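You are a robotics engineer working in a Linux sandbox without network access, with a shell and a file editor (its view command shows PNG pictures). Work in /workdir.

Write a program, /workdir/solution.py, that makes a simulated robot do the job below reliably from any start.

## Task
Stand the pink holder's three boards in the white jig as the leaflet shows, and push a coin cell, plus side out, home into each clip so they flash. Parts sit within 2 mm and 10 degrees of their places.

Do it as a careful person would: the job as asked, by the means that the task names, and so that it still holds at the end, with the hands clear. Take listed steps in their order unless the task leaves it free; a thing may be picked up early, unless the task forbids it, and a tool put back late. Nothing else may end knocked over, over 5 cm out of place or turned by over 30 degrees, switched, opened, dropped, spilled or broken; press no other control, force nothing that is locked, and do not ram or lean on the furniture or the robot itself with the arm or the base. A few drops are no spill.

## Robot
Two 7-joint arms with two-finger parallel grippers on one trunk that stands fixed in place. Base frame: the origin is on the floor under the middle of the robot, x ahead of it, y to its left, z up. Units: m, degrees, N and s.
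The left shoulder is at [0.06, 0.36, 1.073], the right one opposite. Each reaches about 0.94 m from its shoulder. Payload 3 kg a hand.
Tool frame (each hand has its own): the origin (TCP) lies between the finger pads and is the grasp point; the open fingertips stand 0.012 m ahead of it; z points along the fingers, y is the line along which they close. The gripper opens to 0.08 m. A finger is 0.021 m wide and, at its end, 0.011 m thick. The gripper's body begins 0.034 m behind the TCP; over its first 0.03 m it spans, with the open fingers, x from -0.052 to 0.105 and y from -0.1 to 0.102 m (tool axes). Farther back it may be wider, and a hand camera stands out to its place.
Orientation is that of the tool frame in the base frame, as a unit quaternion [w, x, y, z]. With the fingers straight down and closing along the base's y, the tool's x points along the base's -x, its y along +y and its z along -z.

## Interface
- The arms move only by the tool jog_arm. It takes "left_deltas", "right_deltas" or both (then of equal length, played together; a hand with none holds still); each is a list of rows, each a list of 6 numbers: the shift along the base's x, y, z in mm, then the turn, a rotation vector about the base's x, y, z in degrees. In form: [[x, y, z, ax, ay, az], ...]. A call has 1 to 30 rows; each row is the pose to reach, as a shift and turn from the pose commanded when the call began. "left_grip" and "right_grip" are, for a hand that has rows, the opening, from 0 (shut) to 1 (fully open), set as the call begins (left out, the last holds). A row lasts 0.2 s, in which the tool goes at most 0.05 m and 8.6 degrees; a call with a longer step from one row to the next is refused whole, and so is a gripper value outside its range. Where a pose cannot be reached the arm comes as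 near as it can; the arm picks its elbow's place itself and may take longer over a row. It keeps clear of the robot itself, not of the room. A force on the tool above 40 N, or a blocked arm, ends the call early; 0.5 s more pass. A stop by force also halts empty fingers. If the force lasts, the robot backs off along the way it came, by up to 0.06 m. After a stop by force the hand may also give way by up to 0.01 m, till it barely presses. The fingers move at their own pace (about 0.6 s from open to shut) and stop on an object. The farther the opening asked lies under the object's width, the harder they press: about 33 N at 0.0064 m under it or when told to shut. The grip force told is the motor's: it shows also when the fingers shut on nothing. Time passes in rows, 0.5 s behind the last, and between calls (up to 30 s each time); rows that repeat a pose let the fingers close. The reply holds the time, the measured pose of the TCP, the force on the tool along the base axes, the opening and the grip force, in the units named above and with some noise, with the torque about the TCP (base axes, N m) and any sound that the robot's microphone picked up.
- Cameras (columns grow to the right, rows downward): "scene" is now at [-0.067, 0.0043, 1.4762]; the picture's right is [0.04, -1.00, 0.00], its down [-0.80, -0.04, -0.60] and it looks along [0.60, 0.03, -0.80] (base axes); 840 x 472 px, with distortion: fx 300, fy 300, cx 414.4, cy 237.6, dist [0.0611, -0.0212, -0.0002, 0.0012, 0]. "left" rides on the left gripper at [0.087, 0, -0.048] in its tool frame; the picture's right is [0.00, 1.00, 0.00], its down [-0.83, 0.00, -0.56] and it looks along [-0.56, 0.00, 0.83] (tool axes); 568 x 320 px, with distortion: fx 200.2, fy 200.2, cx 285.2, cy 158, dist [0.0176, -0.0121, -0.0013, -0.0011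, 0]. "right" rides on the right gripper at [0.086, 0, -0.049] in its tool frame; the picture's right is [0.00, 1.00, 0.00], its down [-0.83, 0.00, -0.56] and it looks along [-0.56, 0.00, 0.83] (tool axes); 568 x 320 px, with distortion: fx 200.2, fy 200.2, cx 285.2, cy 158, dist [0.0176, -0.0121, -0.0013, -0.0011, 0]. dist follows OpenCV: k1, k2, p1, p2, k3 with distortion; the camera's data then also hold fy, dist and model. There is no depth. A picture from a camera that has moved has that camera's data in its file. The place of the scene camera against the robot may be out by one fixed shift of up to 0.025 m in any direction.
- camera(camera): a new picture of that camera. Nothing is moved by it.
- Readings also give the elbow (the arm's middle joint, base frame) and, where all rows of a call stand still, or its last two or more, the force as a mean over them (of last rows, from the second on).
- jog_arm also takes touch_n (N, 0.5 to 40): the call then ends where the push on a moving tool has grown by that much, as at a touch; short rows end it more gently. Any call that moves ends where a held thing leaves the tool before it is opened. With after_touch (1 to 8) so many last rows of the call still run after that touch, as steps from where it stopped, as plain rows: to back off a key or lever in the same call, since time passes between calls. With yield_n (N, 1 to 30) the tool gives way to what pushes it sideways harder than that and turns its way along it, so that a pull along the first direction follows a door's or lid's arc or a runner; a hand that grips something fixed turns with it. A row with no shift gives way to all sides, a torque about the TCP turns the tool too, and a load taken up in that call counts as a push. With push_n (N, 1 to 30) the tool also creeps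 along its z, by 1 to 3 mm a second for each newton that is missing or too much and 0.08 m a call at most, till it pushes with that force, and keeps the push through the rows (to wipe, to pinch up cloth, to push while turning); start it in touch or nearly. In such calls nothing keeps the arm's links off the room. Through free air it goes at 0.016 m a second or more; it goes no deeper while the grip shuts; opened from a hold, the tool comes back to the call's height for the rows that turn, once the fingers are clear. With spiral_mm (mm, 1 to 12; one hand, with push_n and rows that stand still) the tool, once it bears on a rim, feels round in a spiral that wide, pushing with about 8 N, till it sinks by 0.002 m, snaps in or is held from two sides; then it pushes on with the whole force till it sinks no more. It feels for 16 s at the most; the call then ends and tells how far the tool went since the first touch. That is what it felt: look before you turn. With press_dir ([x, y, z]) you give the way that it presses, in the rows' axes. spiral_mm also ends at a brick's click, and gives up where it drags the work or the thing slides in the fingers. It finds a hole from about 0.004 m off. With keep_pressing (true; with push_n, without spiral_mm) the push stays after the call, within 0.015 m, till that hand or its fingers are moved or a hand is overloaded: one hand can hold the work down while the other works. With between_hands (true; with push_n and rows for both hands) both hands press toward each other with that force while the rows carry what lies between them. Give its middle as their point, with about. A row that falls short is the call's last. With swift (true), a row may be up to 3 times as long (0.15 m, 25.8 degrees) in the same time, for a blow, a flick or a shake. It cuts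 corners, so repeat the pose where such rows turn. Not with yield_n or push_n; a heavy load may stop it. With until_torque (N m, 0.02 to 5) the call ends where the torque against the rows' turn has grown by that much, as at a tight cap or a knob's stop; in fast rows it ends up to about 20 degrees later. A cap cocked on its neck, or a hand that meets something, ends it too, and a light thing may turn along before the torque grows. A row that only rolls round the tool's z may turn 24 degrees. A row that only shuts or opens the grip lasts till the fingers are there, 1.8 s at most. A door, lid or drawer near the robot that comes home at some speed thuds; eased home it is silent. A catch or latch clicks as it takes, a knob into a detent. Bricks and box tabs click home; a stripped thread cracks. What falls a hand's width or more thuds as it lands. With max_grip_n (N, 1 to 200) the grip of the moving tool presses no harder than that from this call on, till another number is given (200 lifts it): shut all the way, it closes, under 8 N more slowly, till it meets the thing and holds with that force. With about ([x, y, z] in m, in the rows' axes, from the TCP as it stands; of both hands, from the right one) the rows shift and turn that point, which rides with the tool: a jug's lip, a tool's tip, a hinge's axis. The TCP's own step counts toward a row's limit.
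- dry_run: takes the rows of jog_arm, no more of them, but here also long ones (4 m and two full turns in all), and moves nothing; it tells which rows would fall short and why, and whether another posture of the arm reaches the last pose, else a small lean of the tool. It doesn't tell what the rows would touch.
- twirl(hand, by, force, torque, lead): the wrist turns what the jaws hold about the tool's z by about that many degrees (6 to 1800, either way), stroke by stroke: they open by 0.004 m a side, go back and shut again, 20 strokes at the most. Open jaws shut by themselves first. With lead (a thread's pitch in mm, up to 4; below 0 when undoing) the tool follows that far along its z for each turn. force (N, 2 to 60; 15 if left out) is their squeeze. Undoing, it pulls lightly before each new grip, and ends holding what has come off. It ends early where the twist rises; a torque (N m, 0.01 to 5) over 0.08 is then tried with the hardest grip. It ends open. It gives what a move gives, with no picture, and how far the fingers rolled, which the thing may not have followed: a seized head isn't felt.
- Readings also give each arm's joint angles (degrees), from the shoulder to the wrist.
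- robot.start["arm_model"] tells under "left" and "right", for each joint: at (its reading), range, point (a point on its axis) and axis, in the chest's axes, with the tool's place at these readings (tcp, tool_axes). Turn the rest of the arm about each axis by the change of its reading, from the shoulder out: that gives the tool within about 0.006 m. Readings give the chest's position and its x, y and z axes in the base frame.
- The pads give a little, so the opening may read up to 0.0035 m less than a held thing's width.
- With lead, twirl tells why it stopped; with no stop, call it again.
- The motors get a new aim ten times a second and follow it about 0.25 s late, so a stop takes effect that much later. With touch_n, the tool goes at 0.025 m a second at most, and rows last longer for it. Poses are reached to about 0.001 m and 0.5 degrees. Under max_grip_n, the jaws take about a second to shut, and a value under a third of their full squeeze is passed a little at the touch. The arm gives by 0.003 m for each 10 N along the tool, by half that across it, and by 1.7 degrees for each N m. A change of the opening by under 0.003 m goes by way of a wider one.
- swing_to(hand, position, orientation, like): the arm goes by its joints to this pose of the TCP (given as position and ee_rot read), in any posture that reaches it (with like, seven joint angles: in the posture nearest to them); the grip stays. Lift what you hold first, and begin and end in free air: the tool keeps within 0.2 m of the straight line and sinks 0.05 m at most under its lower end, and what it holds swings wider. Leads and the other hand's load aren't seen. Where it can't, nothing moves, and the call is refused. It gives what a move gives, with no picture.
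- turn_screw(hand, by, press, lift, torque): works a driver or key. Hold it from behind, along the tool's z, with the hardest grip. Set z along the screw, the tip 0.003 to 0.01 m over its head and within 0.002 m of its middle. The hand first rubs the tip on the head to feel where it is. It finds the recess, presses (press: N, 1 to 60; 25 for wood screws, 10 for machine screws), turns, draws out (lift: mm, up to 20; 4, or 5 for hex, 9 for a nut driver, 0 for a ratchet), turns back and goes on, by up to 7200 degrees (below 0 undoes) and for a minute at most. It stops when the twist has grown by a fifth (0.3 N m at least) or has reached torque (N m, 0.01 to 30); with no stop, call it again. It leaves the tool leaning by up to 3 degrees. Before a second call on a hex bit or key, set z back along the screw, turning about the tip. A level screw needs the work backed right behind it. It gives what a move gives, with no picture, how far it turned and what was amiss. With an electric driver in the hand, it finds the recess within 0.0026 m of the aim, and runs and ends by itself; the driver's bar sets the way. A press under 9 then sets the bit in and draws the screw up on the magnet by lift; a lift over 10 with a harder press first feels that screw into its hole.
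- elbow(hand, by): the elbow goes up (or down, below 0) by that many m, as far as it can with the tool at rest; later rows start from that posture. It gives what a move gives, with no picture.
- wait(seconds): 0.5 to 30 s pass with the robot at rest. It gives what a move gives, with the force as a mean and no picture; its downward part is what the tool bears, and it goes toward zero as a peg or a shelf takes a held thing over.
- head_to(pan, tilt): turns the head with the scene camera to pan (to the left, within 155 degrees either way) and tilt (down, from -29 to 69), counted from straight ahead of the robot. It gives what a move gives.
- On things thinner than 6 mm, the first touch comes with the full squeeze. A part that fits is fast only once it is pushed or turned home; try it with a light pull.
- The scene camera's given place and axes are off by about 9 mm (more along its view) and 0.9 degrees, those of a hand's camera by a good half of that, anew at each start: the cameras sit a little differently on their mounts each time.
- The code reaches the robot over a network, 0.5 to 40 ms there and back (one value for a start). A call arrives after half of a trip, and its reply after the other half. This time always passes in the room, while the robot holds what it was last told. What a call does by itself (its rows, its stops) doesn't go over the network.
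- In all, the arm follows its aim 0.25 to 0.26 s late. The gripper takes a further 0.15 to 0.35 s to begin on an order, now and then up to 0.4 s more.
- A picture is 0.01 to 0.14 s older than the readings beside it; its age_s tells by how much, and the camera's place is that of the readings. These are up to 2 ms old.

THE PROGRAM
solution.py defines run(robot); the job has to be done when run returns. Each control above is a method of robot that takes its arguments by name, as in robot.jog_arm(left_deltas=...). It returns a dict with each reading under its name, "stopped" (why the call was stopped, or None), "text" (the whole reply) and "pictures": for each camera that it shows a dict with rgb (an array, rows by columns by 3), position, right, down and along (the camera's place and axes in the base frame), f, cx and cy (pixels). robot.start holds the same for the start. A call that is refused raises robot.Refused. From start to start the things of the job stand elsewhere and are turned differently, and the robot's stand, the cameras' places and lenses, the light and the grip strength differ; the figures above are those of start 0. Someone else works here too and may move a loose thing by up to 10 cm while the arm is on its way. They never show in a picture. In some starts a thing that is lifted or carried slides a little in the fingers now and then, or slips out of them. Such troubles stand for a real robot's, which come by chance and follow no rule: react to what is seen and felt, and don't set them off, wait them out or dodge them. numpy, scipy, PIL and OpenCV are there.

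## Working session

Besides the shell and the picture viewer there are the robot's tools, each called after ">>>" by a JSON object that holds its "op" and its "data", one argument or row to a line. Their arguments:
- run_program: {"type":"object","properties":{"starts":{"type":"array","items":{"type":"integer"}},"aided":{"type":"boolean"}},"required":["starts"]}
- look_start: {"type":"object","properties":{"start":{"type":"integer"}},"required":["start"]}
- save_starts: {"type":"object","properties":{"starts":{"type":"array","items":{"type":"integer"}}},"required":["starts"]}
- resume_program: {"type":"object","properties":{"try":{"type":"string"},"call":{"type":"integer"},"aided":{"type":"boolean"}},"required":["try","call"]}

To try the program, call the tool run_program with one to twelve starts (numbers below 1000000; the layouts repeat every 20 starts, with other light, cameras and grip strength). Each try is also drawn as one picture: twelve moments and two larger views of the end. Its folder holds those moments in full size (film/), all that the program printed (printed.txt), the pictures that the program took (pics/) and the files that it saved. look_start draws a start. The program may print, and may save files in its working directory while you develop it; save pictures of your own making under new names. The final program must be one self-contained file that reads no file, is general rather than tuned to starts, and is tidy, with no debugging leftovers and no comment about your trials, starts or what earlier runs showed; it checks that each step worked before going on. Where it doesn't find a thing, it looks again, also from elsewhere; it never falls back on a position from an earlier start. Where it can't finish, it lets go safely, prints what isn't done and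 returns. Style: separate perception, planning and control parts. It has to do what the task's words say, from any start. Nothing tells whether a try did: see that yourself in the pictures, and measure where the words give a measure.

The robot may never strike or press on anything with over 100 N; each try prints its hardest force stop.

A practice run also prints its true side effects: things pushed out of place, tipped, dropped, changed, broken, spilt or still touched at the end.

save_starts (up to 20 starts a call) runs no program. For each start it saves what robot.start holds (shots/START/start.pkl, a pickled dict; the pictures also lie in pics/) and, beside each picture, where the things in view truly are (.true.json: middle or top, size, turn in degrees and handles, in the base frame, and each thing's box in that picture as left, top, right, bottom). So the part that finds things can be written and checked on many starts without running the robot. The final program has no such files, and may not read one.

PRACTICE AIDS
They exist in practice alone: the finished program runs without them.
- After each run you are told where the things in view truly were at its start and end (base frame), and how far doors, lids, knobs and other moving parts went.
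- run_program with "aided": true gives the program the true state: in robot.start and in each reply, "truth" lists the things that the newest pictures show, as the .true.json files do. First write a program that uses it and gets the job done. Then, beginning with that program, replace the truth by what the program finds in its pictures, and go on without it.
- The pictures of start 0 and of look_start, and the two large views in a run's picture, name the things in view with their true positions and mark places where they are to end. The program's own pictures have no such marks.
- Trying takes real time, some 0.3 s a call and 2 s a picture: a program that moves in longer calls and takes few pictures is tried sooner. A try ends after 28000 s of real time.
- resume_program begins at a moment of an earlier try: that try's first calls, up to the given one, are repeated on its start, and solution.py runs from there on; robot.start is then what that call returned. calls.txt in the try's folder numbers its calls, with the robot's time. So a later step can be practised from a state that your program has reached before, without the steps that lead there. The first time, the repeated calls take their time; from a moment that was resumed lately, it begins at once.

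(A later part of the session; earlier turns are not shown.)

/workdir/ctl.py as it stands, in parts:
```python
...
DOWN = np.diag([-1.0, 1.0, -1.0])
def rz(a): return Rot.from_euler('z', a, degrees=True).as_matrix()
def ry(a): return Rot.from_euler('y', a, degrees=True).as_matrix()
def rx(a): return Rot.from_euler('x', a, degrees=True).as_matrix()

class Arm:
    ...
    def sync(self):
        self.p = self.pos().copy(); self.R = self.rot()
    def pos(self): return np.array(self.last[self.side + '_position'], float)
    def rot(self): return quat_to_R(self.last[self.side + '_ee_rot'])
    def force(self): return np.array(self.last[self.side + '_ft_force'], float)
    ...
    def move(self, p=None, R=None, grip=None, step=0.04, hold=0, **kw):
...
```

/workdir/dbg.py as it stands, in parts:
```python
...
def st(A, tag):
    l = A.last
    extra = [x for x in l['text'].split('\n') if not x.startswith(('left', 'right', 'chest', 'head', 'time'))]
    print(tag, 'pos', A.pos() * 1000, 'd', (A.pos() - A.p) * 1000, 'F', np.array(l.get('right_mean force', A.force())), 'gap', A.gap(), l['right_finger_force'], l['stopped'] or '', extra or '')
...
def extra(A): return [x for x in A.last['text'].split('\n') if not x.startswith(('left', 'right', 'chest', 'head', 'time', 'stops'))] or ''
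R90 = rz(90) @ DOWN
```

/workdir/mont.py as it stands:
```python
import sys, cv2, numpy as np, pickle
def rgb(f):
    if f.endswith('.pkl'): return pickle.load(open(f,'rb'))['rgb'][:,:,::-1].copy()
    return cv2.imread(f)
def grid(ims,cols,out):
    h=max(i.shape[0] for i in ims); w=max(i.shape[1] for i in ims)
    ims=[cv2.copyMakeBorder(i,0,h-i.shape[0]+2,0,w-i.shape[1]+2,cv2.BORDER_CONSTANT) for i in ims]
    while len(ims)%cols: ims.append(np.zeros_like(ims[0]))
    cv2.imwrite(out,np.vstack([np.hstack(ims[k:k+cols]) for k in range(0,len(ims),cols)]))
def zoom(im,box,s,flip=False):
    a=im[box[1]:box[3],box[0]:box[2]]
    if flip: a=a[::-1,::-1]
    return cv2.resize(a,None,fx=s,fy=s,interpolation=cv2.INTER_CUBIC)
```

View /workdir/tmp/a.png

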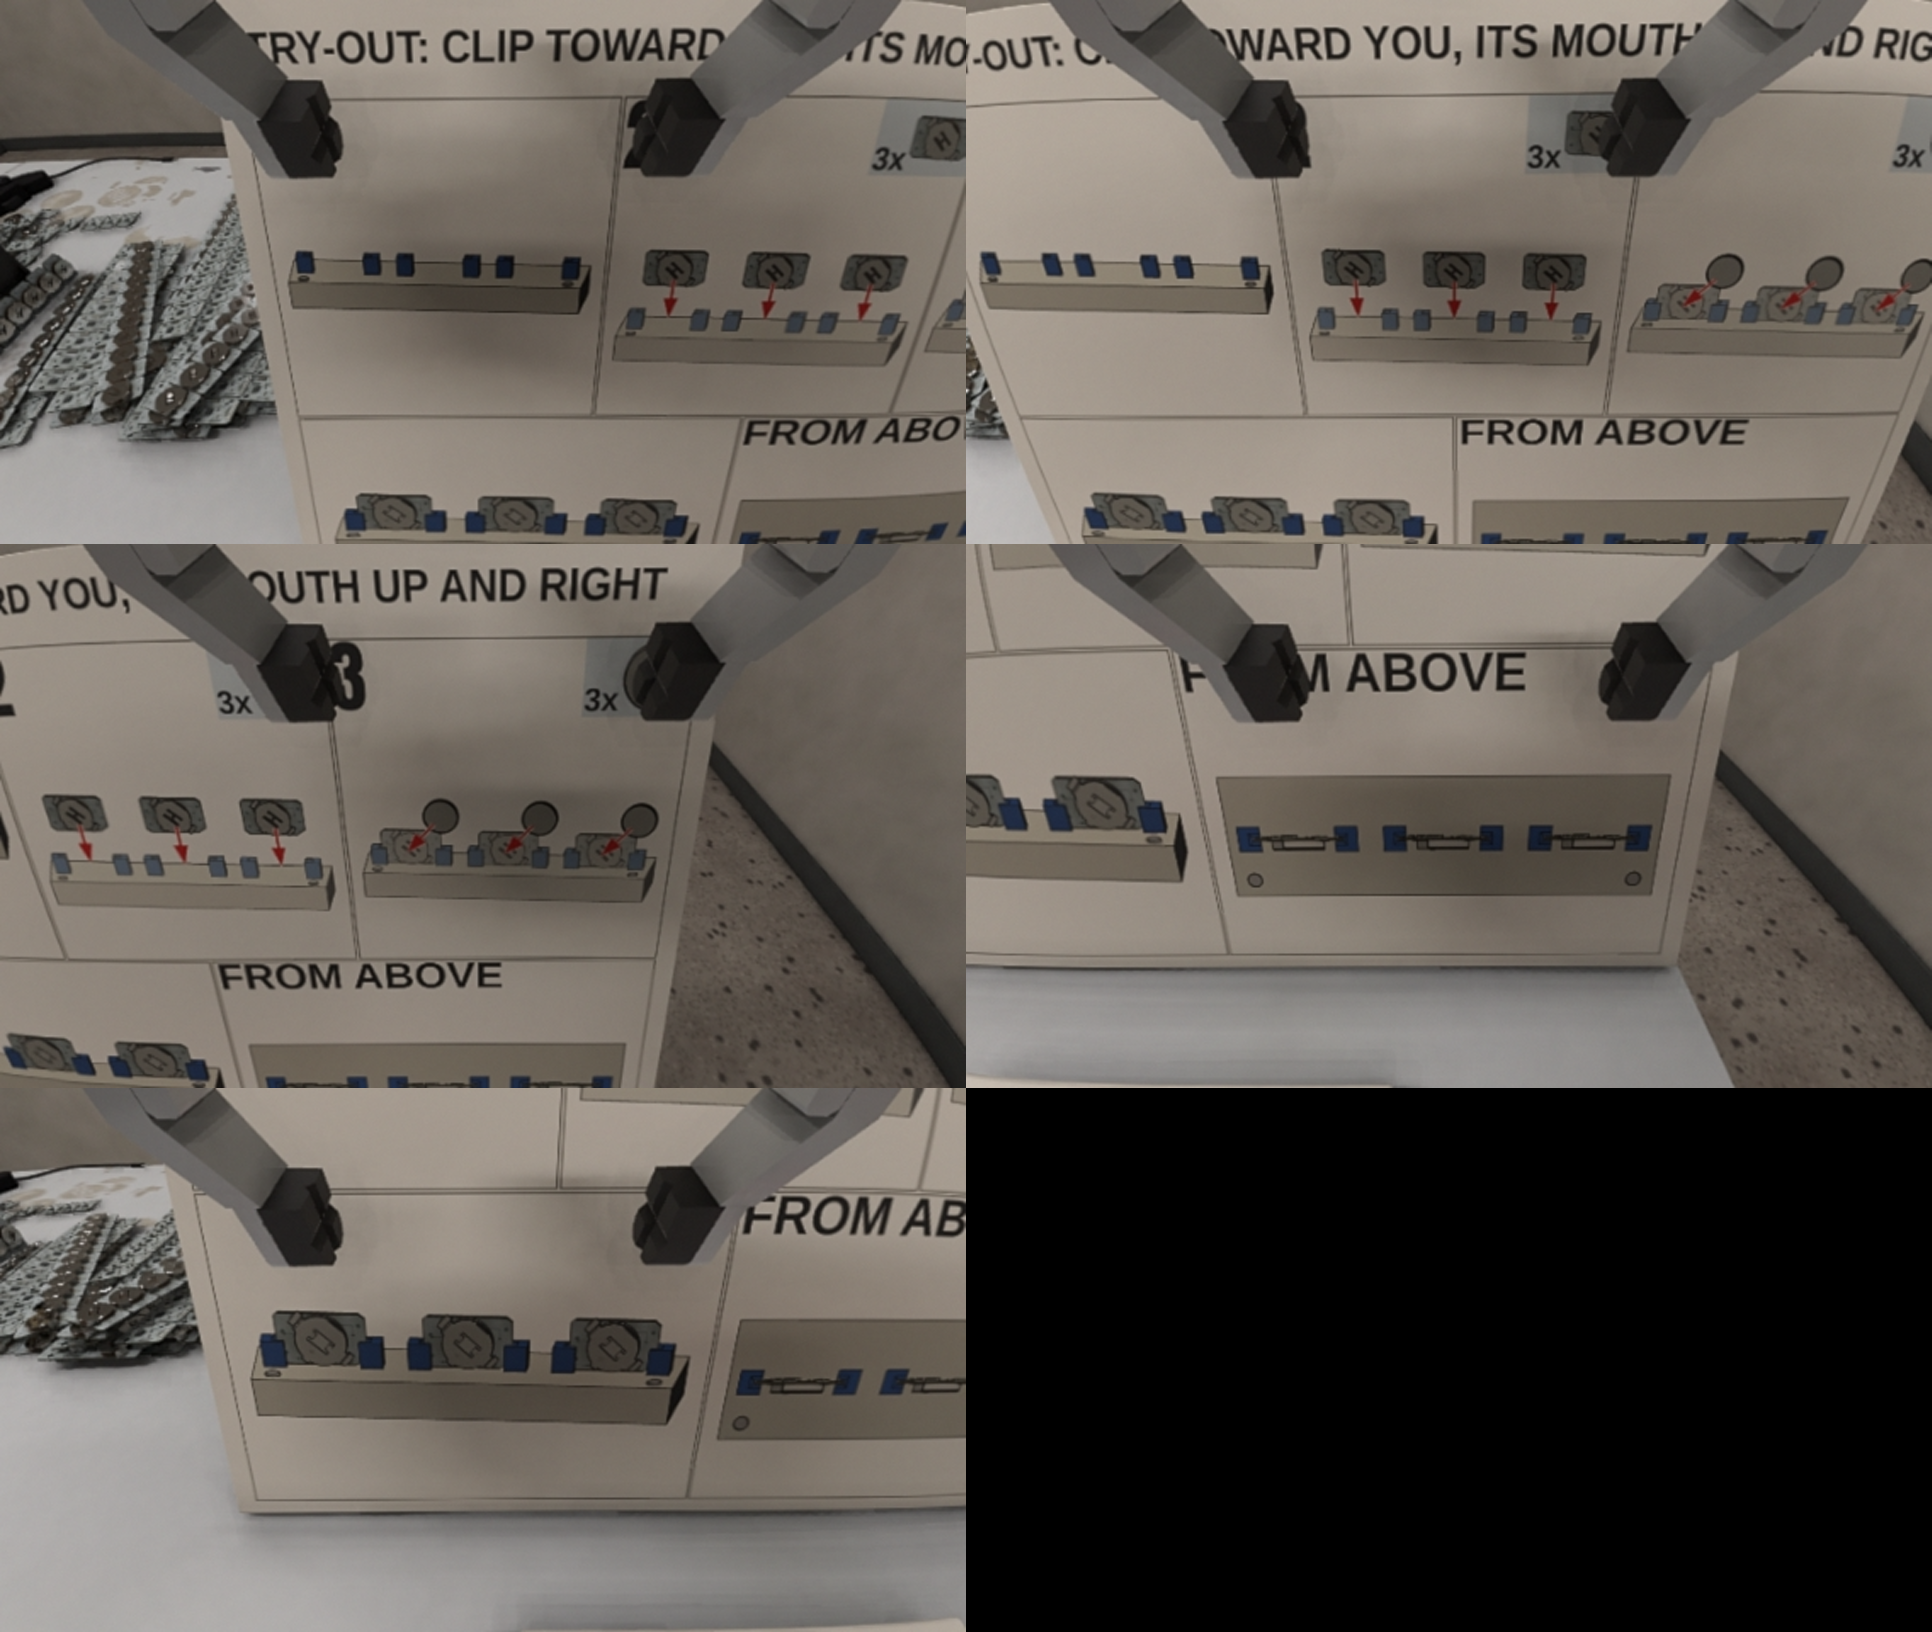

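```bash
cd /workdir && cat >> dbg.py <<'E'
T5 = ry(-5); U = np.array([0, -1., 0]); V = T5 @ [0, 0, 1.]; N = T5 @ [-1., 0, 0]; R5 = T5 @ R90
_a = np.radians(47); D = U * np.cos(_a) + V * np.sin(_a); E = -U * np.sin(_a) + V * np.cos(_a); BB = np.array([D, E, N])
YS = (71.2, 15.0, -41.2)
def cellc(ys, s, e=0.0, off=0.0): return np.array([504.8, ys, 776.3]) + 0.4 * U + D * s + E * e + N * (2.05 + off)
def frc(A): return np.array(A.last.get('right_mean force', A.force()))
def cells(A):
    r = A.robot.camera(camera='right'); out = []
    for t in r['truth']:
        if t['name'] == 'fresh coin cell' and t['centre'][0] > 0.45:
            c = np.array(t['centre']) * 1000; ys = min(YS, key=lambda y: abs(y - 5 - c[1]))
            out.append((ys, np.round(BB @ (c - cellc(ys, 0)), 1).tolist()))
        if t['name'] == 'flasher board' and t['centre'][0] > 0.45: out.append(('b', [round(1000 * x) for x in t['centre']], t['tilt']))
    print('     ', out)
E
cat ctl.py dbg.py > solution.py; cat >> solution.py <<'E'
def run(robot):
    A = Arm(robot, 'right')
    A.move(A.p + [0, 0, 0.01], grip=0.0); cells(A)
    # grey outer edge of the back finger, corner contact
    ys = YS[0]; R = ry(8) @ R5
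    def tcp(ys, s, R, local): return (cellc(ys, s + 10) - R @ np.array(local)) / 1000
    for ys, loc, R in [(YS[0], [-10.3, 10.0, 11.8], None), (YS[2], [-10.3, -10.0, 11.8], None)]:
        sg = np.sign((R5 @ [0, loc[1], 0])[0])
        R = ry(10 * sg) @ R5
        print('outer edge', R @ np.array(loc))
        A.move(tcp(ys, 20, R, loc) + [0, 0, 0.02], R)
        A.move(tcp(ys, 14, R, loc), step=0.005, hold=1)
        for s in (11, 9, 7, 5, 3):
            A.move(tcp(ys, s, R, loc), step=0.001, hold=2); print('  s', s, BB @ (A.pos() - tcp(ys, 0, R, loc)) * 1000, BB @ frc(A), extra(A))
        A.move(tcp(ys, 14, R, loc), step=0.002); A.move(A.p + [0, 0, 0.02]); cells(A)
    ys = YS[1]; loc = [-10.3, 3.5, 11.8]; R = R5
    A.move(tcp(ys, 20, R, loc) + [0, 0, 0.02], R)
    A.move(tcp(ys, 12, R, loc), step=0.005, hold=1)
    for k in range(4):
        A.last = robot.jog_arm(right_deltas=[[0.] * 6] * 30, push_n=30, press_dir=[float(x) for x in -D], keep_pressing=True)
        print('  push', BB @ (A.pos() - tcp(ys, 0, R, loc)) * 1000, BB @ frc(A), extra(A))
    cells(A)
E
```

```text
(no output)
```

>>> {"op": "resume_program", "data": {
  "try": "013_start0",
  "call": 102,
  "aided": true
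}}

```text
start 0: the program ran to its end; ended at 215 s after 29 calls; force stops 0; side effects: try cell2 is still touched; picture: runs/029_start0/film.png
truly, at the start (base frame, m): flasher board middle [0.41, -0.02, 0.768], turned 0.0 degrees; fresh coin cell middle [0.41, 0.13, 0.768], turned -90.0 degrees; flasher board middle [0.41, -0.06, 0.768], turned -180.0 degrees; fresh coin cell middle [0.41, 0.085, 0.768], turned -90.0 degrees; flasher board middle [0.41, -0.1, 0.768], turned 0.0 degrees; fresh coin cell middle [0.41, 0.04, 0.768], turned -90.0 degrees; leaflet middle [0.671, 0.015, 0.883], turned -90.0 degrees; strip of 14 circuit boards middle [0.822, 0.264, 0.753], turned -93.0 degrees; strip of 13 circuit boards middle [0.816, 0.333, 0.777], turned 74.0 degrees; strip of 11 circuit boards middle [0.795, 0.368, 0.774], turned 87.0 degrees; strip of 13 circuit boards middle [0.837, 0.304, 0.765], turned -94.0 degrees; strip of 13 circuit boards middle [0.835, 0.293, 0.759], turned 88.0 degrees; strip of 14 circuit boards middle [0.829, 0.34, 0.766], turned -91.0 degrees; strip of 14 circuit boards middle [0.843, 0.3, 0.753], turned -92.0 degrees; strip of 14 circuit boards middle [0.84, 0.335, 0.759], turned 91.0 degrees; strip of 14 circuit boards middle [0.821, 0.369, 0.762], turned 94.0 degrees
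truly, at the end (base frame, m): flasher board middle [0.503, 0.071, 0.776], turned -90.0 degrees; fresh coin cell middle [0.501, 0.064, 0.783], turned -92.0 degrees; flasher board middle [0.504, 0.016, 0.776], turned -89.0 degrees; flasher board middle [0.503, -0.041, 0.776], turned -90.0 degrees; fresh coin cell middle [0.501, -0.048, 0.783], turned -91.0 degrees; leaflet middle [0.671, 0.015, 0.883], turned -90.0 degrees; plug charger middle [0.615, 0.585, 0.762], turned 105.0 degrees; parts tray middle [0.86, -0.06, 0.767], turned 87.0 degrees; strip of 14 circuit boards middle [0.822, 0.264, 0.753], turned -93.0 degrees; strip of 13 circuit boards middle [0.835, 0.293, 0.759], turned 88.0 degrees
      [('b', [503, 71, 776], 95), (71.2, [9.7, -0.3, 0.2]), ('b', [503, 16, 776], 95), (15.0, [9.6, -0.1, 0.2]), ('b', [503, -41, 776], 95), (-41.2, [9.5, 0.1, 1.2])]
outer edge [ -6.6  10.3 -14. ]
  s 11 [11.1 -0.7 -0.4] [-0.1 -0.2 -0. ] 
  s 9 [ 9.5 -0.1 -0.4] [ 0.4 -0.1 -0.2] 
  s 7 [ 7.5  0.4 -0.9] [ 3.  -0.3 -0. ] 
  s 5 [ 5.8  0.1 -0.7] [ 2.5  0.9 -1.7] 
  s 3 [ 4.4  0.2 -0.6] [ 3.7  0.6 -2.3] 
      [('b', [503, 71, 776], 95), (71.2, [9.8, -0.2, 1.2]), ('b', [503, 16, 776], 95), (15.0, [9.6, -0.1, 0.2]), ('b', [503, -41, 776], 95), (-41.2, [9.5, 0.1, 1.2])]
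outer edge [  8.9  10.3 -12.6]
  s 11 [10.9 -0.2 -0.3] [-0.1 -0.1 -0.2] 
  s 9 [ 9.2 -0.2 -0.3] [ 0.8 -0.   0. ] 
  s 7 [ 7.7 -0.1 -0.4] [ 3.6 -0.6  0.2] 
  s 5 [ 6.8 -0.  -0.2] [ 7.2 -1.  -0.3] 
  s 3 [ 5.7  0.3 -1.1] [11.1 -1.1  1.6] 
      [('b', [503, 71, 776], 95), (71.2, [9.8, -0.2, 1.2]), ('b', [503, 16, 776], 95), ('b', [503, -41, 776], 95), (-41.2, [9.5, 0.1, 1.2])]
  push [ 4.9  0.9 -1.9] [27.8  0.3  3.2] 
  push [ 4.5  1.  -1.9] [29.9  0.1  3.8] 
  push [ 4.3  0.9 -1.8] [29.9  0.3  4. ] 
  push [ 4.   0.9 -1.7] [29.9  0.3  3.9] 
      [('b', [503, 71, 776], 95), (71.2, [9.8, -0.2, 1.2]), ('b', [504, 16, 776], 90), ('b', [503, -41, 776], 95), (-41.2, [9.5, 0.1, 1.2])]
```

```bash
cd /workdir && tail -8 runs/029_start0/calls.txt | cut -c1-200; for r in 014 015 016 026 028; do echo == $r; sed -n '/^def run/,$p' runs/${r}_start0/solution.py | grep -n "def pu\|def at" ; done
cat ctl.py dbg.py > solution.py; cat >> solution.py <<'E'
def run(robot):
    A = Arm(robot, 'right')
    A.move(A.p + D * 0.015, step=0.002); A.move(A.p + [0, 0, 0.02]); cells(A)
E
```

```text
124 186.1 s camera
125 187.2 s jog_arm
126 189.1 s jog_arm
127 195.7 s jog_arm
128 202.2 s jog_arm
129 208.7 s jog_arm
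130 215.2 s jog_arm
131 215.2 s camera
== 014
9:        def pu(s): return (C + d * (s + 10) + n * (2.05 + 0.12 * max(0, 10 - s)) + u * 9 + v * 12) / 1000
== 015
9:        def pu(s): return (C + d * (s + 10) + n * (2.05 + 4) + u * 9 + v * 12) / 1000
== 016
9:        def pu(s): return (C + d * (s + 10) + n * (2.05 + 4) + u * 9 + v * 12) / 1000
== 026
8:        def pu(s): return (C + d * (s + 10) + n * (2.05 + 4) + u * 9 + v * 12) / 1000
17:        def at(s, off, ee=0.7): return (C + d * (s - 4) + e * ee + n * (2.05 + off) + v * 17) / 1000
== 028
8:        def pu(s): return (C + d * (s + 10) + n * (2.05 + noff) + u * 9 + v * 12) / 1000
```

>>> {"op": "resume_program", "data": {
  "try": "029_start0",
  "call": 130,
  "aided": true
}}

```text
start 0: the program ran to its end; ended at 218 s after 3 calls; force stops 0; side effects: try cell2 is still touched; picture: runs/030_start0/film.png
truly, at the start (base frame, m): flasher board middle [0.41, -0.02, 0.768], turned 0.0 degrees; fresh coin cell middle [0.41, 0.13, 0.768], turned -90.0 degrees; flasher board middle [0.41, -0.06, 0.768], turned -180.0 degrees; fresh coin cell middle [0.41, 0.085, 0.768], turned -90.0 degrees; flasher board middle [0.41, -0.1, 0.768], turned 0.0 degrees; fresh coin cell middle [0.41, 0.04, 0.768], turned -90.0 degrees; leaflet middle [0.671, 0.015, 0.883], turned -90.0 degrees; strip of 14 circuit boards middle [0.822, 0.264, 0.753], turned -93.0 degrees; strip of 13 circuit boards middle [0.816, 0.333, 0.777], turned 74.0 degrees; strip of 11 circuit boards middle [0.795, 0.368, 0.774], turned 87.0 degrees; strip of 13 circuit boards middle [0.837, 0.304, 0.765], turned -94.0 degrees; strip of 13 circuit boards middle [0.835, 0.293, 0.759], turned 88.0 degrees; strip of 14 circuit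 boards middle [0.829, 0.34, 0.766], turned -91.0 degrees; strip of 14 circuit boards middle [0.843, 0.3, 0.753], turned -92.0 degrees; strip of 14 circuit boards middle [0.84, 0.335, 0.759], turned 91.0 degrees; strip of 14 circuit boards middle [0.821, 0.369, 0.762], turned 94.0 degrees
truly, at the end (base frame, m): flasher board middle [0.503, 0.071, 0.776], turned -90.0 degrees; fresh coin cell middle [0.501, 0.064, 0.783], turned -92.0 degrees; flasher board middle [0.503, 0.012, 0.798], turned -88.0 degrees; flasher board middle [0.503, -0.041, 0.776], turned -90.0 degrees; fresh coin cell middle [0.501, -0.048, 0.783], turned -91.0 degrees; leaflet middle [0.671, 0.015, 0.883], turned -90.0 degrees; plug charger middle [0.615, 0.585, 0.762], turned 105.0 degrees; parts tray middle [0.86, -0.06, 0.767], turned 87.0 degrees; strip of 14 circuit boards middle [0.822, 0.264, 0.753], turned -93.0 degrees
      [('b', [503, 71, 776], 95), (71.2, [9.8, -0.2, 1.2]), ('b', [503, 12, 798], 96), ('b', [503, -41, 776], 95), (-41.2, [9.5, 0.1, 1.2])]
```

```bash
cd /workdir && cat ctl.py dbg.py > solution.py; cat >> solution.py <<'E'
def run(robot):
    A = Arm(robot, 'right')
    for y, ys, rel in [(0.13, YS[0], 17), (0.085, YS[1], 14), (0.04, YS[2], 11)]:
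        def at(s, off, ee=0.3): return (cellc(ys, s, ee, off) + V * 17) / 1000
        A.move([0.41, y, 0.82], R90, grip=0.15)
        A.move([0.41, y, 0.785], step=0.01, hold=1)
        A.move(grip=0.0, hold=4)
        A.move([0.41, y, 0.825], step=0.01)
        A.move(at(40, 3), R5)
        A.move(at(21, 3), step=0.005, hold=1)
        A.move(at(21, -0.2), hold=1)
        A.move(at(rel, -0.2), step=0.001, hold=2)
        A.move(grip=0.1, hold=4)
        A.move(A.p + V * 0.025, step=0.005); cells(A)
    ys = YS[2]; loc = [-9, 4, 12]; R = R5
    def tcp(s): return (cellc(ys, s + 10) - R @ np.array(loc) * [1, 1, 1]) / 1000
    print(R @ loc)
    A.move(tcp(20) + [0, 0, 0.02], R, grip=0.0)
    A.move(tcp(13), step=0.005, hold=2)
    for k in range(4):
        rows = [list(-D * 5) + [0, 0, 0], [0.] * 6] * 15
        A.last = robot.jog_arm(right_deltas=[[float(x) for x in r] for r in rows]); print(BB @ (A.pos() - tcp(0)) * 1000, BB @ frc(A), extra(A))
        A.move(tcp(20)); cells(A); A.move(tcp(13), step=0.005, hold=2)
    A.move(tcp(30))
E
```

```text
(no output)
```

>>> {"op": "resume_program", "data": {
  "try": "013_start0",
  "call": 36,
  "aided": true
}}

```text
start 0: the program ran to its end; ended at 154 s after 52 calls; force stops 0; side effects: none; picture: runs/031_start0/film.png
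truly, at the start (base frame, m): flasher board middle [0.41, -0.02, 0.768], turned 0.0 degrees; fresh coin cell middle [0.41, 0.13, 0.768], turned -90.0 degrees; flasher board middle [0.41, -0.06, 0.768], turned -180.0 degrees; fresh coin cell middle [0.41, 0.085, 0.768], turned -90.0 degrees; flasher board middle [0.41, -0.1, 0.768], turned 0.0 degrees; fresh coin cell middle [0.41, 0.04, 0.768], turned -90.0 degrees; leaflet middle [0.671, 0.015, 0.883], turned -90.0 degrees; strip of 14 circuit boards middle [0.822, 0.264, 0.753], turned -93.0 degrees; strip of 13 circuit boards middle [0.816, 0.333, 0.777], turned 74.0 degrees; strip of 11 circuit boards middle [0.795, 0.368, 0.774], turned 87.0 degrees; strip of 13 circuit boards middle [0.837, 0.304, 0.765], turned -94.0 degrees; strip of 13 circuit boards middle [0.835, 0.293, 0.759], turned 88.0 degrees; strip of 14 circuit boards middle [0.829, 0.34, 0.766], turned -91.0 degrees; strip of 14 circuit boards middle [0.843, 0.3, 0.753], turned -92.0 degrees; strip of 14 circuit boards middle [0.84, 0.335, 0.759], turned 91.0 degrees; strip of 14 circuit boards middle [0.821, 0.369, 0.762], turned 94.0 degrees
truly, at the end (base frame, m): flasher board middle [0.503, 0.071, 0.776], turned -90.0 degrees; fresh coin cell middle [0.501, 0.064, 0.784], turned -93.0 degrees; flasher board middle [0.503, 0.015, 0.776], turned -90.0 degrees; fresh coin cell middle [0.501, 0.008, 0.783], turned -93.0 degrees; flasher board middle [0.503, -0.04, 0.776], turned -90.0 degrees; fresh coin cell middle [0.502, -0.048, 0.783], turned -91.0 degrees; leaflet middle [0.671, 0.015, 0.883], turned -90.0 degrees; plug charger middle [0.615, 0.585, 0.762], turned 105.0 degrees
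      [('b', [503, 71, 776], 95), (71.2, [10.5, 0.5, 1.1]), ('b', [503, 15, 776], 95), ('b', [503, -41, 776], 95)]
      [('b', [503, 71, 776], 95), (71.2, [10.5, 0.5, 1.1]), ('b', [503, 15, 776], 95), (15.0, [9.6, -0.0, 1.2]), ('b', [503, -41, 776], 95)]
      [('b', [503, 71, 776], 95), (71.2, [10.5, 0.5, 1.1]), ('b', [503, 15, 776], 95), (15.0, [9.6, -0.0, 1.2]), ('b', [503, -41, 776], 95), (-41.2, [10.8, -0.0, 0.1])]
[ -2.9   9.  -12.3]
[13.2  0.5  0.7] [0.4 0.3 0.1] 
      [('b', [503, 71, 776], 95), (71.2, [10.5, 0.5, 1.1]), ('b', [503, 15, 776], 95), (15.0, [9.6, -0.0, 1.2]), ('b', [503, -41, 776], 95), (-41.2, [9.5, 0.1, 1.2])]
[13.2  0.5  0.9] [ 0.3 -0.3 -0.1] 
      [('b', [503, 71, 776], 95), (71.2, [10.5, 0.5, 1.1]), ('b', [503, 15, 776], 95), (15.0, [9.6, -0.0, 1.2]), ('b', [503, -40, 776], 95), (-41.2, [9.5, 0.1, 1.2])]
[13.5  0.3  0.6] [ 1.1  0.3 -1. ] 
      [('b', [503, 71, 776], 95), (71.2, [10.5, 0.5, 1.1]), (15.0, [9.6, -0.0, 1.2]), ('b', [503, -40, 776], 95), (-41.2, [9.5, 0.1, 1.2])]
[13.4  0.3 -0.3] [-0.3  0.7 -0.2] 
      [('b', [503, 71, 776], 95), (71.2, [10.5, 0.5, 1.1]), (15.0, [9.6, -0.0, 1.2]), ('b', [503, -40, 776], 95), (-41.2, [9.4, 0.0, 0.2])]
```

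```bash
cd /workdir && tail -2 runs/031_start0/calls.txt; cat ctl.py dbg.py > solution.py; cat >> solution.py <<'E'
def run(robot):
    A = Arm(robot, 'right')
    A.move([0.47, 0.0, 0.95])
    A.move(R=DOWN)
    R = np.array([[-1., 0, 0], [0, 0, 1], [0, 1, 0]]).T
    p = np.array([0.5015, 0.008 + 0.047, 0.7935 + 0.1])
    A.move(p + [0, 0, 0.04], R, hold=2); st(A, 'above'); print(A.last['right_joint angles'], Rot.from_matrix(A.rot() @ R.T).as_rotvec(degrees=True))
    robot.head_to(pan=0, tilt=55)
    A.move(p + [0, 0, 0.012], step=0.005, hold=2); st(A, 'near')
    for k in range(14):
        A.move(A.p + [0, 0, -0.001] + (np.array([0, 0.001, 0]) if k > 8 else 0), hold=2); st(A, 'k%d' % k)
        if frc(A)[2] > 2: break
    pickle.dump(robot.camera(camera='scene')['pictures']['scene'], open('sc.pkl', 'wb'))
    for k in range(10):
        A.move(A.p - D * 0.001, hold=2); st(A, 'd%d' % k)
        if frc(A)[2] > 12: break
    A.move(A.p + [0, 0, 0.06]); A.move([0.47, 0.0, 0.95], DOWN); A.move([0.5, 0.05, 0.85], R90); cells(A)
E
```

```text
87 153.2 s jog_arm
88 153.9 s jog_arm
```

>>> {"op": "resume_program", "data": {
  "try": "031_start0",
  "call": 88,
  "aided": true
}}

```text
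start 0: the program ran to its end; ended at 197 s after 33 calls; force stops 0; side effects: none; picture: runs/032_start0/film.png
truly, at the start (base frame, m): flasher board middle [0.41, -0.02, 0.768], turned 0.0 degrees; fresh coin cell middle [0.41, 0.13, 0.768], turned -90.0 degrees; flasher board middle [0.41, -0.06, 0.768], turned -180.0 degrees; fresh coin cell middle [0.41, 0.085, 0.768], turned -90.0 degrees; flasher board middle [0.41, -0.1, 0.768], turned 0.0 degrees; fresh coin cell middle [0.41, 0.04, 0.768], turned -90.0 degrees; leaflet middle [0.671, 0.015, 0.883], turned -90.0 degrees; strip of 14 circuit boards middle [0.822, 0.264, 0.753], turned -93.0 degrees; strip of 13 circuit boards middle [0.816, 0.333, 0.777], turned 74.0 degrees; strip of 11 circuit boards middle [0.795, 0.368, 0.774], turned 87.0 degrees; strip of 13 circuit boards middle [0.837, 0.304, 0.765], turned -94.0 degrees; strip of 13 circuit boards middle [0.835, 0.293, 0.759], turned 88.0 degrees; strip of 14 circuit boards middle [0.829, 0.34, 0.766], turned -91.0 degrees; strip of 14 circuit boards middle [0.843, 0.3, 0.753], turned -92.0 degrees; strip of 14 circuit boards middle [0.84, 0.335, 0.759], turned 91.0 degrees; strip of 14 circuit boards middle [0.821, 0.369, 0.762], turned 94.0 degrees
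truly, at the end (base frame, m): flasher board middle [0.503, 0.071, 0.776], turned -90.0 degrees; fresh coin cell middle [0.501, 0.064, 0.784], turned -93.0 degrees; flasher board middle [0.503, 0.016, 0.776], turned -90.0 degrees; fresh coin cell middle [0.502, 0.008, 0.783], turned -91.0 degrees; flasher board middle [0.503, -0.04, 0.776], turned -90.0 degrees; fresh coin cell middle [0.502, -0.048, 0.783], turned -92.0 degrees; leaflet middle [0.671, 0.015, 0.883], turned -90.0 degrees; plug charger middle [0.615, 0.585, 0.762], turned 105.0 degrees; parts tray middle [0.86, -0.06, 0.767], turned 87.0 degrees; strip of 14 circuit boards middle [0.822, 0.264, 0.753], turned -93.0 degrees; strip of 13 circuit boards middle [0.835, 0.293, 0.759], turned 88.0 degrees; strip of 13 circuit boards middle [0.837, 0.304, 0.765], turned -94.0 degrees; strip of 13 circuit boards middle [0.816, 0.333, 0.777], turned 74.0 degrees; strip of 14 circuit boards middle [0.843, 0.3, 0.753], turned -92.0 degrees; strip of 11 circuit boards middle [0.795, 0.368, 0.774], turned 87.0 degrees; strip of 14 circuit boards middle [0.829, 0.34, 0.766], turned -91.0 degrees
above pos [501.8  55.  934.9] d [0.3 0.  1.4] F [-0.1  0.6  0.1] gap 0.0 25.7  
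[19.2, 25.8, 8.3, 127.8, 113.0, 75.2, -66.9] [-0.2  0.3 -0.2]
near pos [501.3  55.2 906.3] d [-0.2  0.2  0.8] F [-0.2  0.1 -0.4] gap 0.0 26.3  
k0 pos [501.1  55.1 905.4] d [-0.4  0.1  0.9] F [0.3 0.1 0.2] gap 0.0 25.3  
k1 pos [501.4  55.1 904.3] d [-0.1  0.1  0.8] F [-0.1  0.   0.1] gap 0.0 25.7  
k2 pos [501.2  55.2 903.4] d [-0.3  0.2  0.9] F [ 0.1  0.  -0.2] gap 0.0 25.3  
k3 pos [501.4  55.3 902.4] d [-0.1  0.3  0.9] F [ 0.  -0.1  0.1] gap 0.0 25.7  
k4 pos [501.4  56.3 901.5] d [-0.1  1.3  1. ] F [ 0.3 -0.1  0.1] gap 0.0 25.6  
k5 pos [501.4  56.2 901.5] d [-0.1  1.2  2. ] F [-0.2 -0.1 -0.1] gap 0.0 26.0  
k6 pos [501.1  55.9 900. ] d [-0.4  0.9  1.5] F [ 0.2 -0.   0.3] gap 0.0 25.8  
k7 pos [501.4  55.9 899.2] d [-0.1  0.9  1.7] F [-0.3  0.   0.2] gap 0.0 25.5  
k8 pos [501.4  54.9 897.9] d [-0.1 -0.1  1.4] F [0.1 0.1 0. ] gap 0.0 25.8  
k9 pos [501.3  56.2 896.6] d [-0.2  0.2  1.1] F [0.1 0.3 0.4] gap 0.0 25.3  
k10 pos [501.4  57.2 896. ] d [-0.1  0.2  1.5] F [0.1 0.1 1.6] gap 0.0 25.4  
k11 pos [501.3  58.3 895.2] d [-0.2  0.3  1.7] F [ 0.1 -0.4  2. ] gap 0.0 25.5  
k12 pos [501.5  59.2 894.2] d [0.  0.2 1.7] F [ 0.1 -0.1  2.6] gap 0.0 25.5  
d0 pos [501.4  60.2 893.8] d [-0.2  0.5  2. ] F [-0.  -0.1  3.2] gap 0.0 25.3  
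d1 pos [501.5  60.6 893.2] d [-0.1  0.2  2.2] F [-0.1 -0.4  3.5] gap 0.0 25.8  
d2 pos [501.6  61.7 892.5] d [-0.1  0.7  2.2] F [-0.5 -0.3  4.3] gap 0.0 26.0  
d3 pos [501.8  62.2 892.2] d [0.  0.5 2.6] F [-0.4 -0.2  5.2] gap 0.0 25.7  
d4 pos [501.8  62.5 891.8] d [-0.   0.1  2.9] F [-0.2 -0.7  6.4] gap 0.0 25.8  
d5 pos [502.1  63.4 891.5] d [0.2 0.3 3.4] F [-0.3 -1.6  6.7] gap 0.0 25.0  
d6 pos [502.5  63.9 890.9] d [0.6 0.1 3.5] F [-0.6 -2.3  9.2] gap 0.0 25.7  
d7 pos [502.9  64.3 890.6] d [ 0.9 -0.2  3.9] F [-1.1 -2.8 10.4] gap 0.0 25.1  
d8 pos [502.8  64.5 890.3] d [ 0.7 -0.6  4.4] F [-0.5 -2.8 10.9] gap 0.0 25.3  
d9 pos [503.3  65.1 890. ] d [ 1.2 -0.7  4.8] F [-1.4 -4.3 11.7] gap 0.0 25.3  
      [('b', [503, 71, 776], 95), (71.2, [10.5, 0.5, 1.1]), ('b', [503, 16, 776], 95), (15.0, [9.6, -0.1, 0.2]), ('b', [503, -40, 776], 93), (-41.2, [9.4, 0.0, 0.2])]
```

```bash
cd /workdir && python3 - <<'E'
from mont import *
im=rgb('runs/032_start0/sc.pkl')
cv2.imwrite('tmp/a.png',zoom(im,(330,130,530,280),5))
E
ls runs/032_start0/film
```

```text
00_68s.png
01_78s.png
02_84s.png
03_97s.png
04_104s.png
05_119s.png
06_125s.png
07_142s.png
08_151s.png
09_170s.png
10_179s.png
11_197s.png
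```

View /workdir/tmp/a.png

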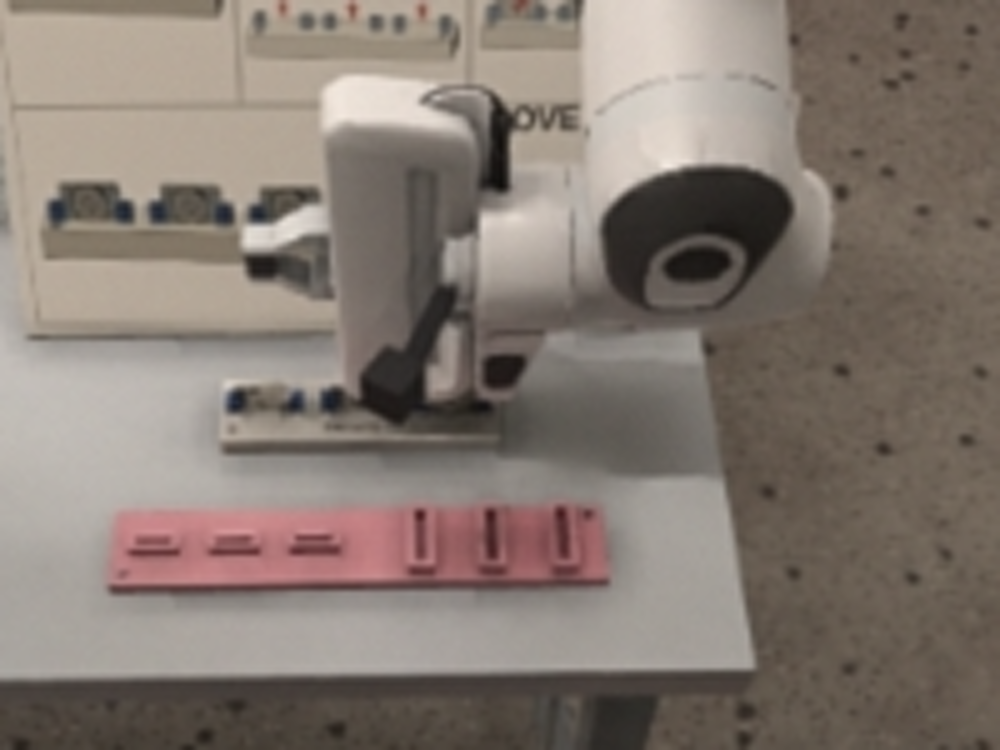

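View /workdir/runs/032_start0/film.png

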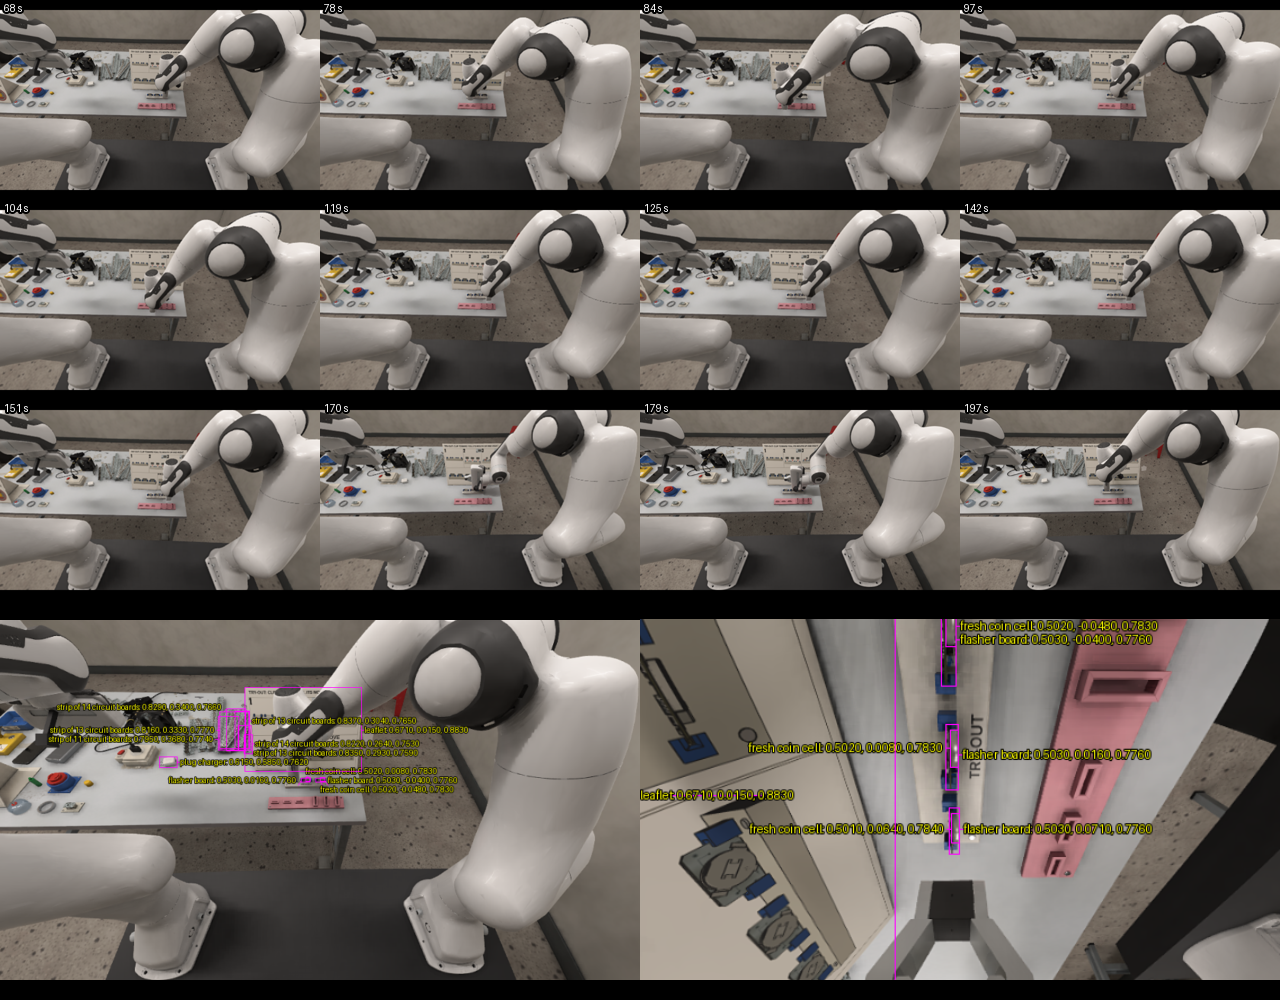

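```bash
cd /workdir && cat ctl.py dbg.py > solution.py; cat >> solution.py <<'E'
def run(robot):
    A = Arm(robot, 'right')
    A.move([0.47, 0.0, 0.90]); A.move(R=DOWN)
    Rm = rz(-90) @ DOWN
    A.move(R=Rm)
    R = T5 @ rx(43) @ Rm
    print(R[:, 2], -D)
    ys = YS[2]
    def tcp(s): return (cellc(ys, s + 10) + N * 4.0 - R @ np.array([4.0, 0, 11.8])) / 1000
    A.move(tcp(60), R, hold=1); st(A, 'pre'); print(A.last['right_joint angles'])
    A.move(tcp(14), step=0.005, hold=2); st(A, 'near')
    for s in (11, 10, 9, 8, 7):
        A.move(tcp(s), hold=2); print('  s', s, BB @ (A.pos() - tcp(0)) * 1000, BB @ frc(A), extra(A))
    for k in range(14):
        A.last = robot.jog_arm(right_deltas=[[0.] * 6] * 30, push_n=30, keep_pressing=True)
        print('  push', np.round(BB @ (A.pos() - tcp(0)) * 1000, 2).tolist(), BB @ frc(A), extra(A))
    A.sync(); A.move(tcp(20), R, step=0.002); A.move(tcp(50)); cells(A)
E
```

```text
(no output)
```

>>> {"op": "resume_program", "data": {
  "try": "031_start0",
  "call": 88,
  "aided": true
}}

```text
start 0: the program ran to its end; ended at 266 s after 27 calls; force stops 0; side effects: none; picture: runs/033_start0/film.png
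truly, at the start (base frame, m): flasher board middle [0.41, -0.02, 0.768], turned 0.0 degrees; fresh coin cell middle [0.41, 0.13, 0.768], turned -90.0 degrees; flasher board middle [0.41, -0.06, 0.768], turned -180.0 degrees; fresh coin cell middle [0.41, 0.085, 0.768], turned -90.0 degrees; flasher board middle [0.41, -0.1, 0.768], turned 0.0 degrees; fresh coin cell middle [0.41, 0.04, 0.768], turned -90.0 degrees; leaflet middle [0.671, 0.015, 0.883], turned -90.0 degrees; strip of 14 circuit boards middle [0.822, 0.264, 0.753], turned -93.0 degrees; strip of 13 circuit boards middle [0.816, 0.333, 0.777], turned 74.0 degrees; strip of 11 circuit boards middle [0.795, 0.368, 0.774], turned 87.0 degrees; strip of 13 circuit boards middle [0.837, 0.304, 0.765], turned -94.0 degrees; strip of 13 circuit boards middle [0.835, 0.293, 0.759], turned 88.0 degrees; strip of 14 circuit boards middle [0.829, 0.34, 0.766], turned -91.0 degrees; strip of 14 circuit boards middle [0.843, 0.3, 0.753], turned -92.0 degrees; strip of 14 circuit boards middle [0.84, 0.335, 0.759], turned 91.0 degrees; strip of 14 circuit boards middle [0.821, 0.369, 0.762], turned 94.0 degrees
truly, at the end (base frame, m): flasher board middle [0.503, 0.071, 0.776], turned -90.0 degrees; fresh coin cell middle [0.501, 0.064, 0.784], turned -93.0 degrees; flasher board middle [0.503, 0.015, 0.776], turned -90.0 degrees; fresh coin cell middle [0.501, 0.008, 0.783], turned -93.0 degrees; flasher board middle [0.503, -0.041, 0.776], turned -90.0 degrees; fresh coin cell middle [0.502, -0.044, 0.779], turned -90.0 degrees; leaflet middle [0.671, 0.015, 0.883], turned -90.0 degrees; plug charger middle [0.615, 0.585, 0.762], turned 105.0 degrees; parts tray middle [0.86, -0.06, 0.767], turned 87.0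 degrees
[ 0.1  0.7 -0.7] [ 0.1  0.7 -0.7]
pre pos [494.3 -99.8 833.2] d [0.5 0.5 0.5] F [ 0.  -0.5 -0.6] gap 0.0 25.3  
[44.1, 19.3, -19.3, 137.3, 94.2, 41.5, 30.7]
near pos [496.4 -68.5 800.3] d [-0.3  0.4  1.2] F [0.  0.2 0.2] gap 0.0 25.5  
  s 11 [11.6  1.3 -0.2] [-0.   0.6  0.2] 
  s 10 [10.1  1.3 -0.2] [ 0.1  0.  -0.2] 
  s 9 [10.1  1.3 -0.2] [ 0.2  0.4 -0.1] 
  s 8 [ 9.5  1.2 -0.2] [ 2.5  0.1 -0.3] 
  s 7 [ 9.4  1.4 -0.2] [ 3.7 -0.3 -0. ] 
  push [8.07, 0.95, -2.66] [28.7  2.5  2.6] 
  push [7.92, 0.67, -2.73] [29.7  2.3  1.9] 
  push [7.7, 0.61, -2.72] [29.7  2.5  1.7] 
  push [7.4, 0.6, -3.0] [29.8  2.6  1.7] 
  push [7.26, 0.61, -2.99] [29.8  2.9  1.7] 
  push [7.04, 0.54, -3.07] [30.   2.7  1.8] 
  push [6.82, 0.47, -3.15] [29.9  2.7  1.8] 
  push [6.69, 0.35, -2.84] [30.1  2.4  1.8] 
  push [6.62, 0.28, -2.83] [29.8  2.2  1.8] 
  push [6.54, 0.21, -2.92] [30.   1.2  1.5] 
  push [6.4, 0.08, -2.8] [29.9  1.   1.2] 
  push [6.14, 0.24, -2.59] [30.   0.2  1.3] 
  push [6.0, 0.11, -2.48] [29.8 -0.4  1. ] 
  push [4.23, 0.11, -3.47] [29.9  0.4  0.6] 
      [('b', [503, 71, 776], 95), (71.2, [10.5, 0.5, 1.1]), ('b', [503, 15, 776], 95), (15.0, [9.6, -0.0, 1.2]), ('b', [503, -41, 776], 95), (-41.2, [3.8, 0.2, 0.5])]
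```

```bash
cd /workdir && tail -6 runs/033_start0/calls.txt; cat ctl.py dbg.py > solution.py; cat >> solution.py <<'E'
def run(robot):
    A = Arm(robot, 'right')
    Rm = rz(-90) @ DOWN
    R = T5 @ rx(43) @ Rm
    ys = YS[2]
    def tcp(s): return (cellc(ys, s + 10) + N * 4.0 - R @ np.array([4.0, 0, 11.8])) / 1000
    def rep(tag): print(tag, np.round(BB @ (A.pos() - tcp(0)) * 1000, 2).tolist(), BB @ frc(A), 'M', np.round(BB @ A.last['right_moment'], 2).tolist(), 'rot', BB @ Rot.from_matrix(A.rot() @ R.T).as_rotvec(degrees=True), extra(A))
    for k in range(8):
        A.last = robot.jog_arm(right_deltas=[[0.] * 6] * 15, push_n=30, keep_pressing=True); rep(' push')
    A.sync(); A.move(tcp(20), R, step=0.002); A.move(tcp(50)); cells(A)
    ys = YS[1]
    A.move(tcp(50)); A.move(tcp(14), step=0.005, hold=2)
    A.move(tcp(10), hold=2); rep('near')
    for k in range(14):
        A.last = robot.jog_arm(right_deltas=[[0.] * 6] * 30, push_n=30, yield_n=1, keep_pressing=True); rep(' yield')
    A.sync(); A.move(tcp(20), R, step=0.002); A.move(tcp(50)); cells(A)
E
```

```text
110 249.6 s jog_arm
111 256.1 s jog_arm
112 262.6 s jog_arm
113 264.9 s jog_arm
114 265.7 s jog_arm
115 265.7 s camera
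```

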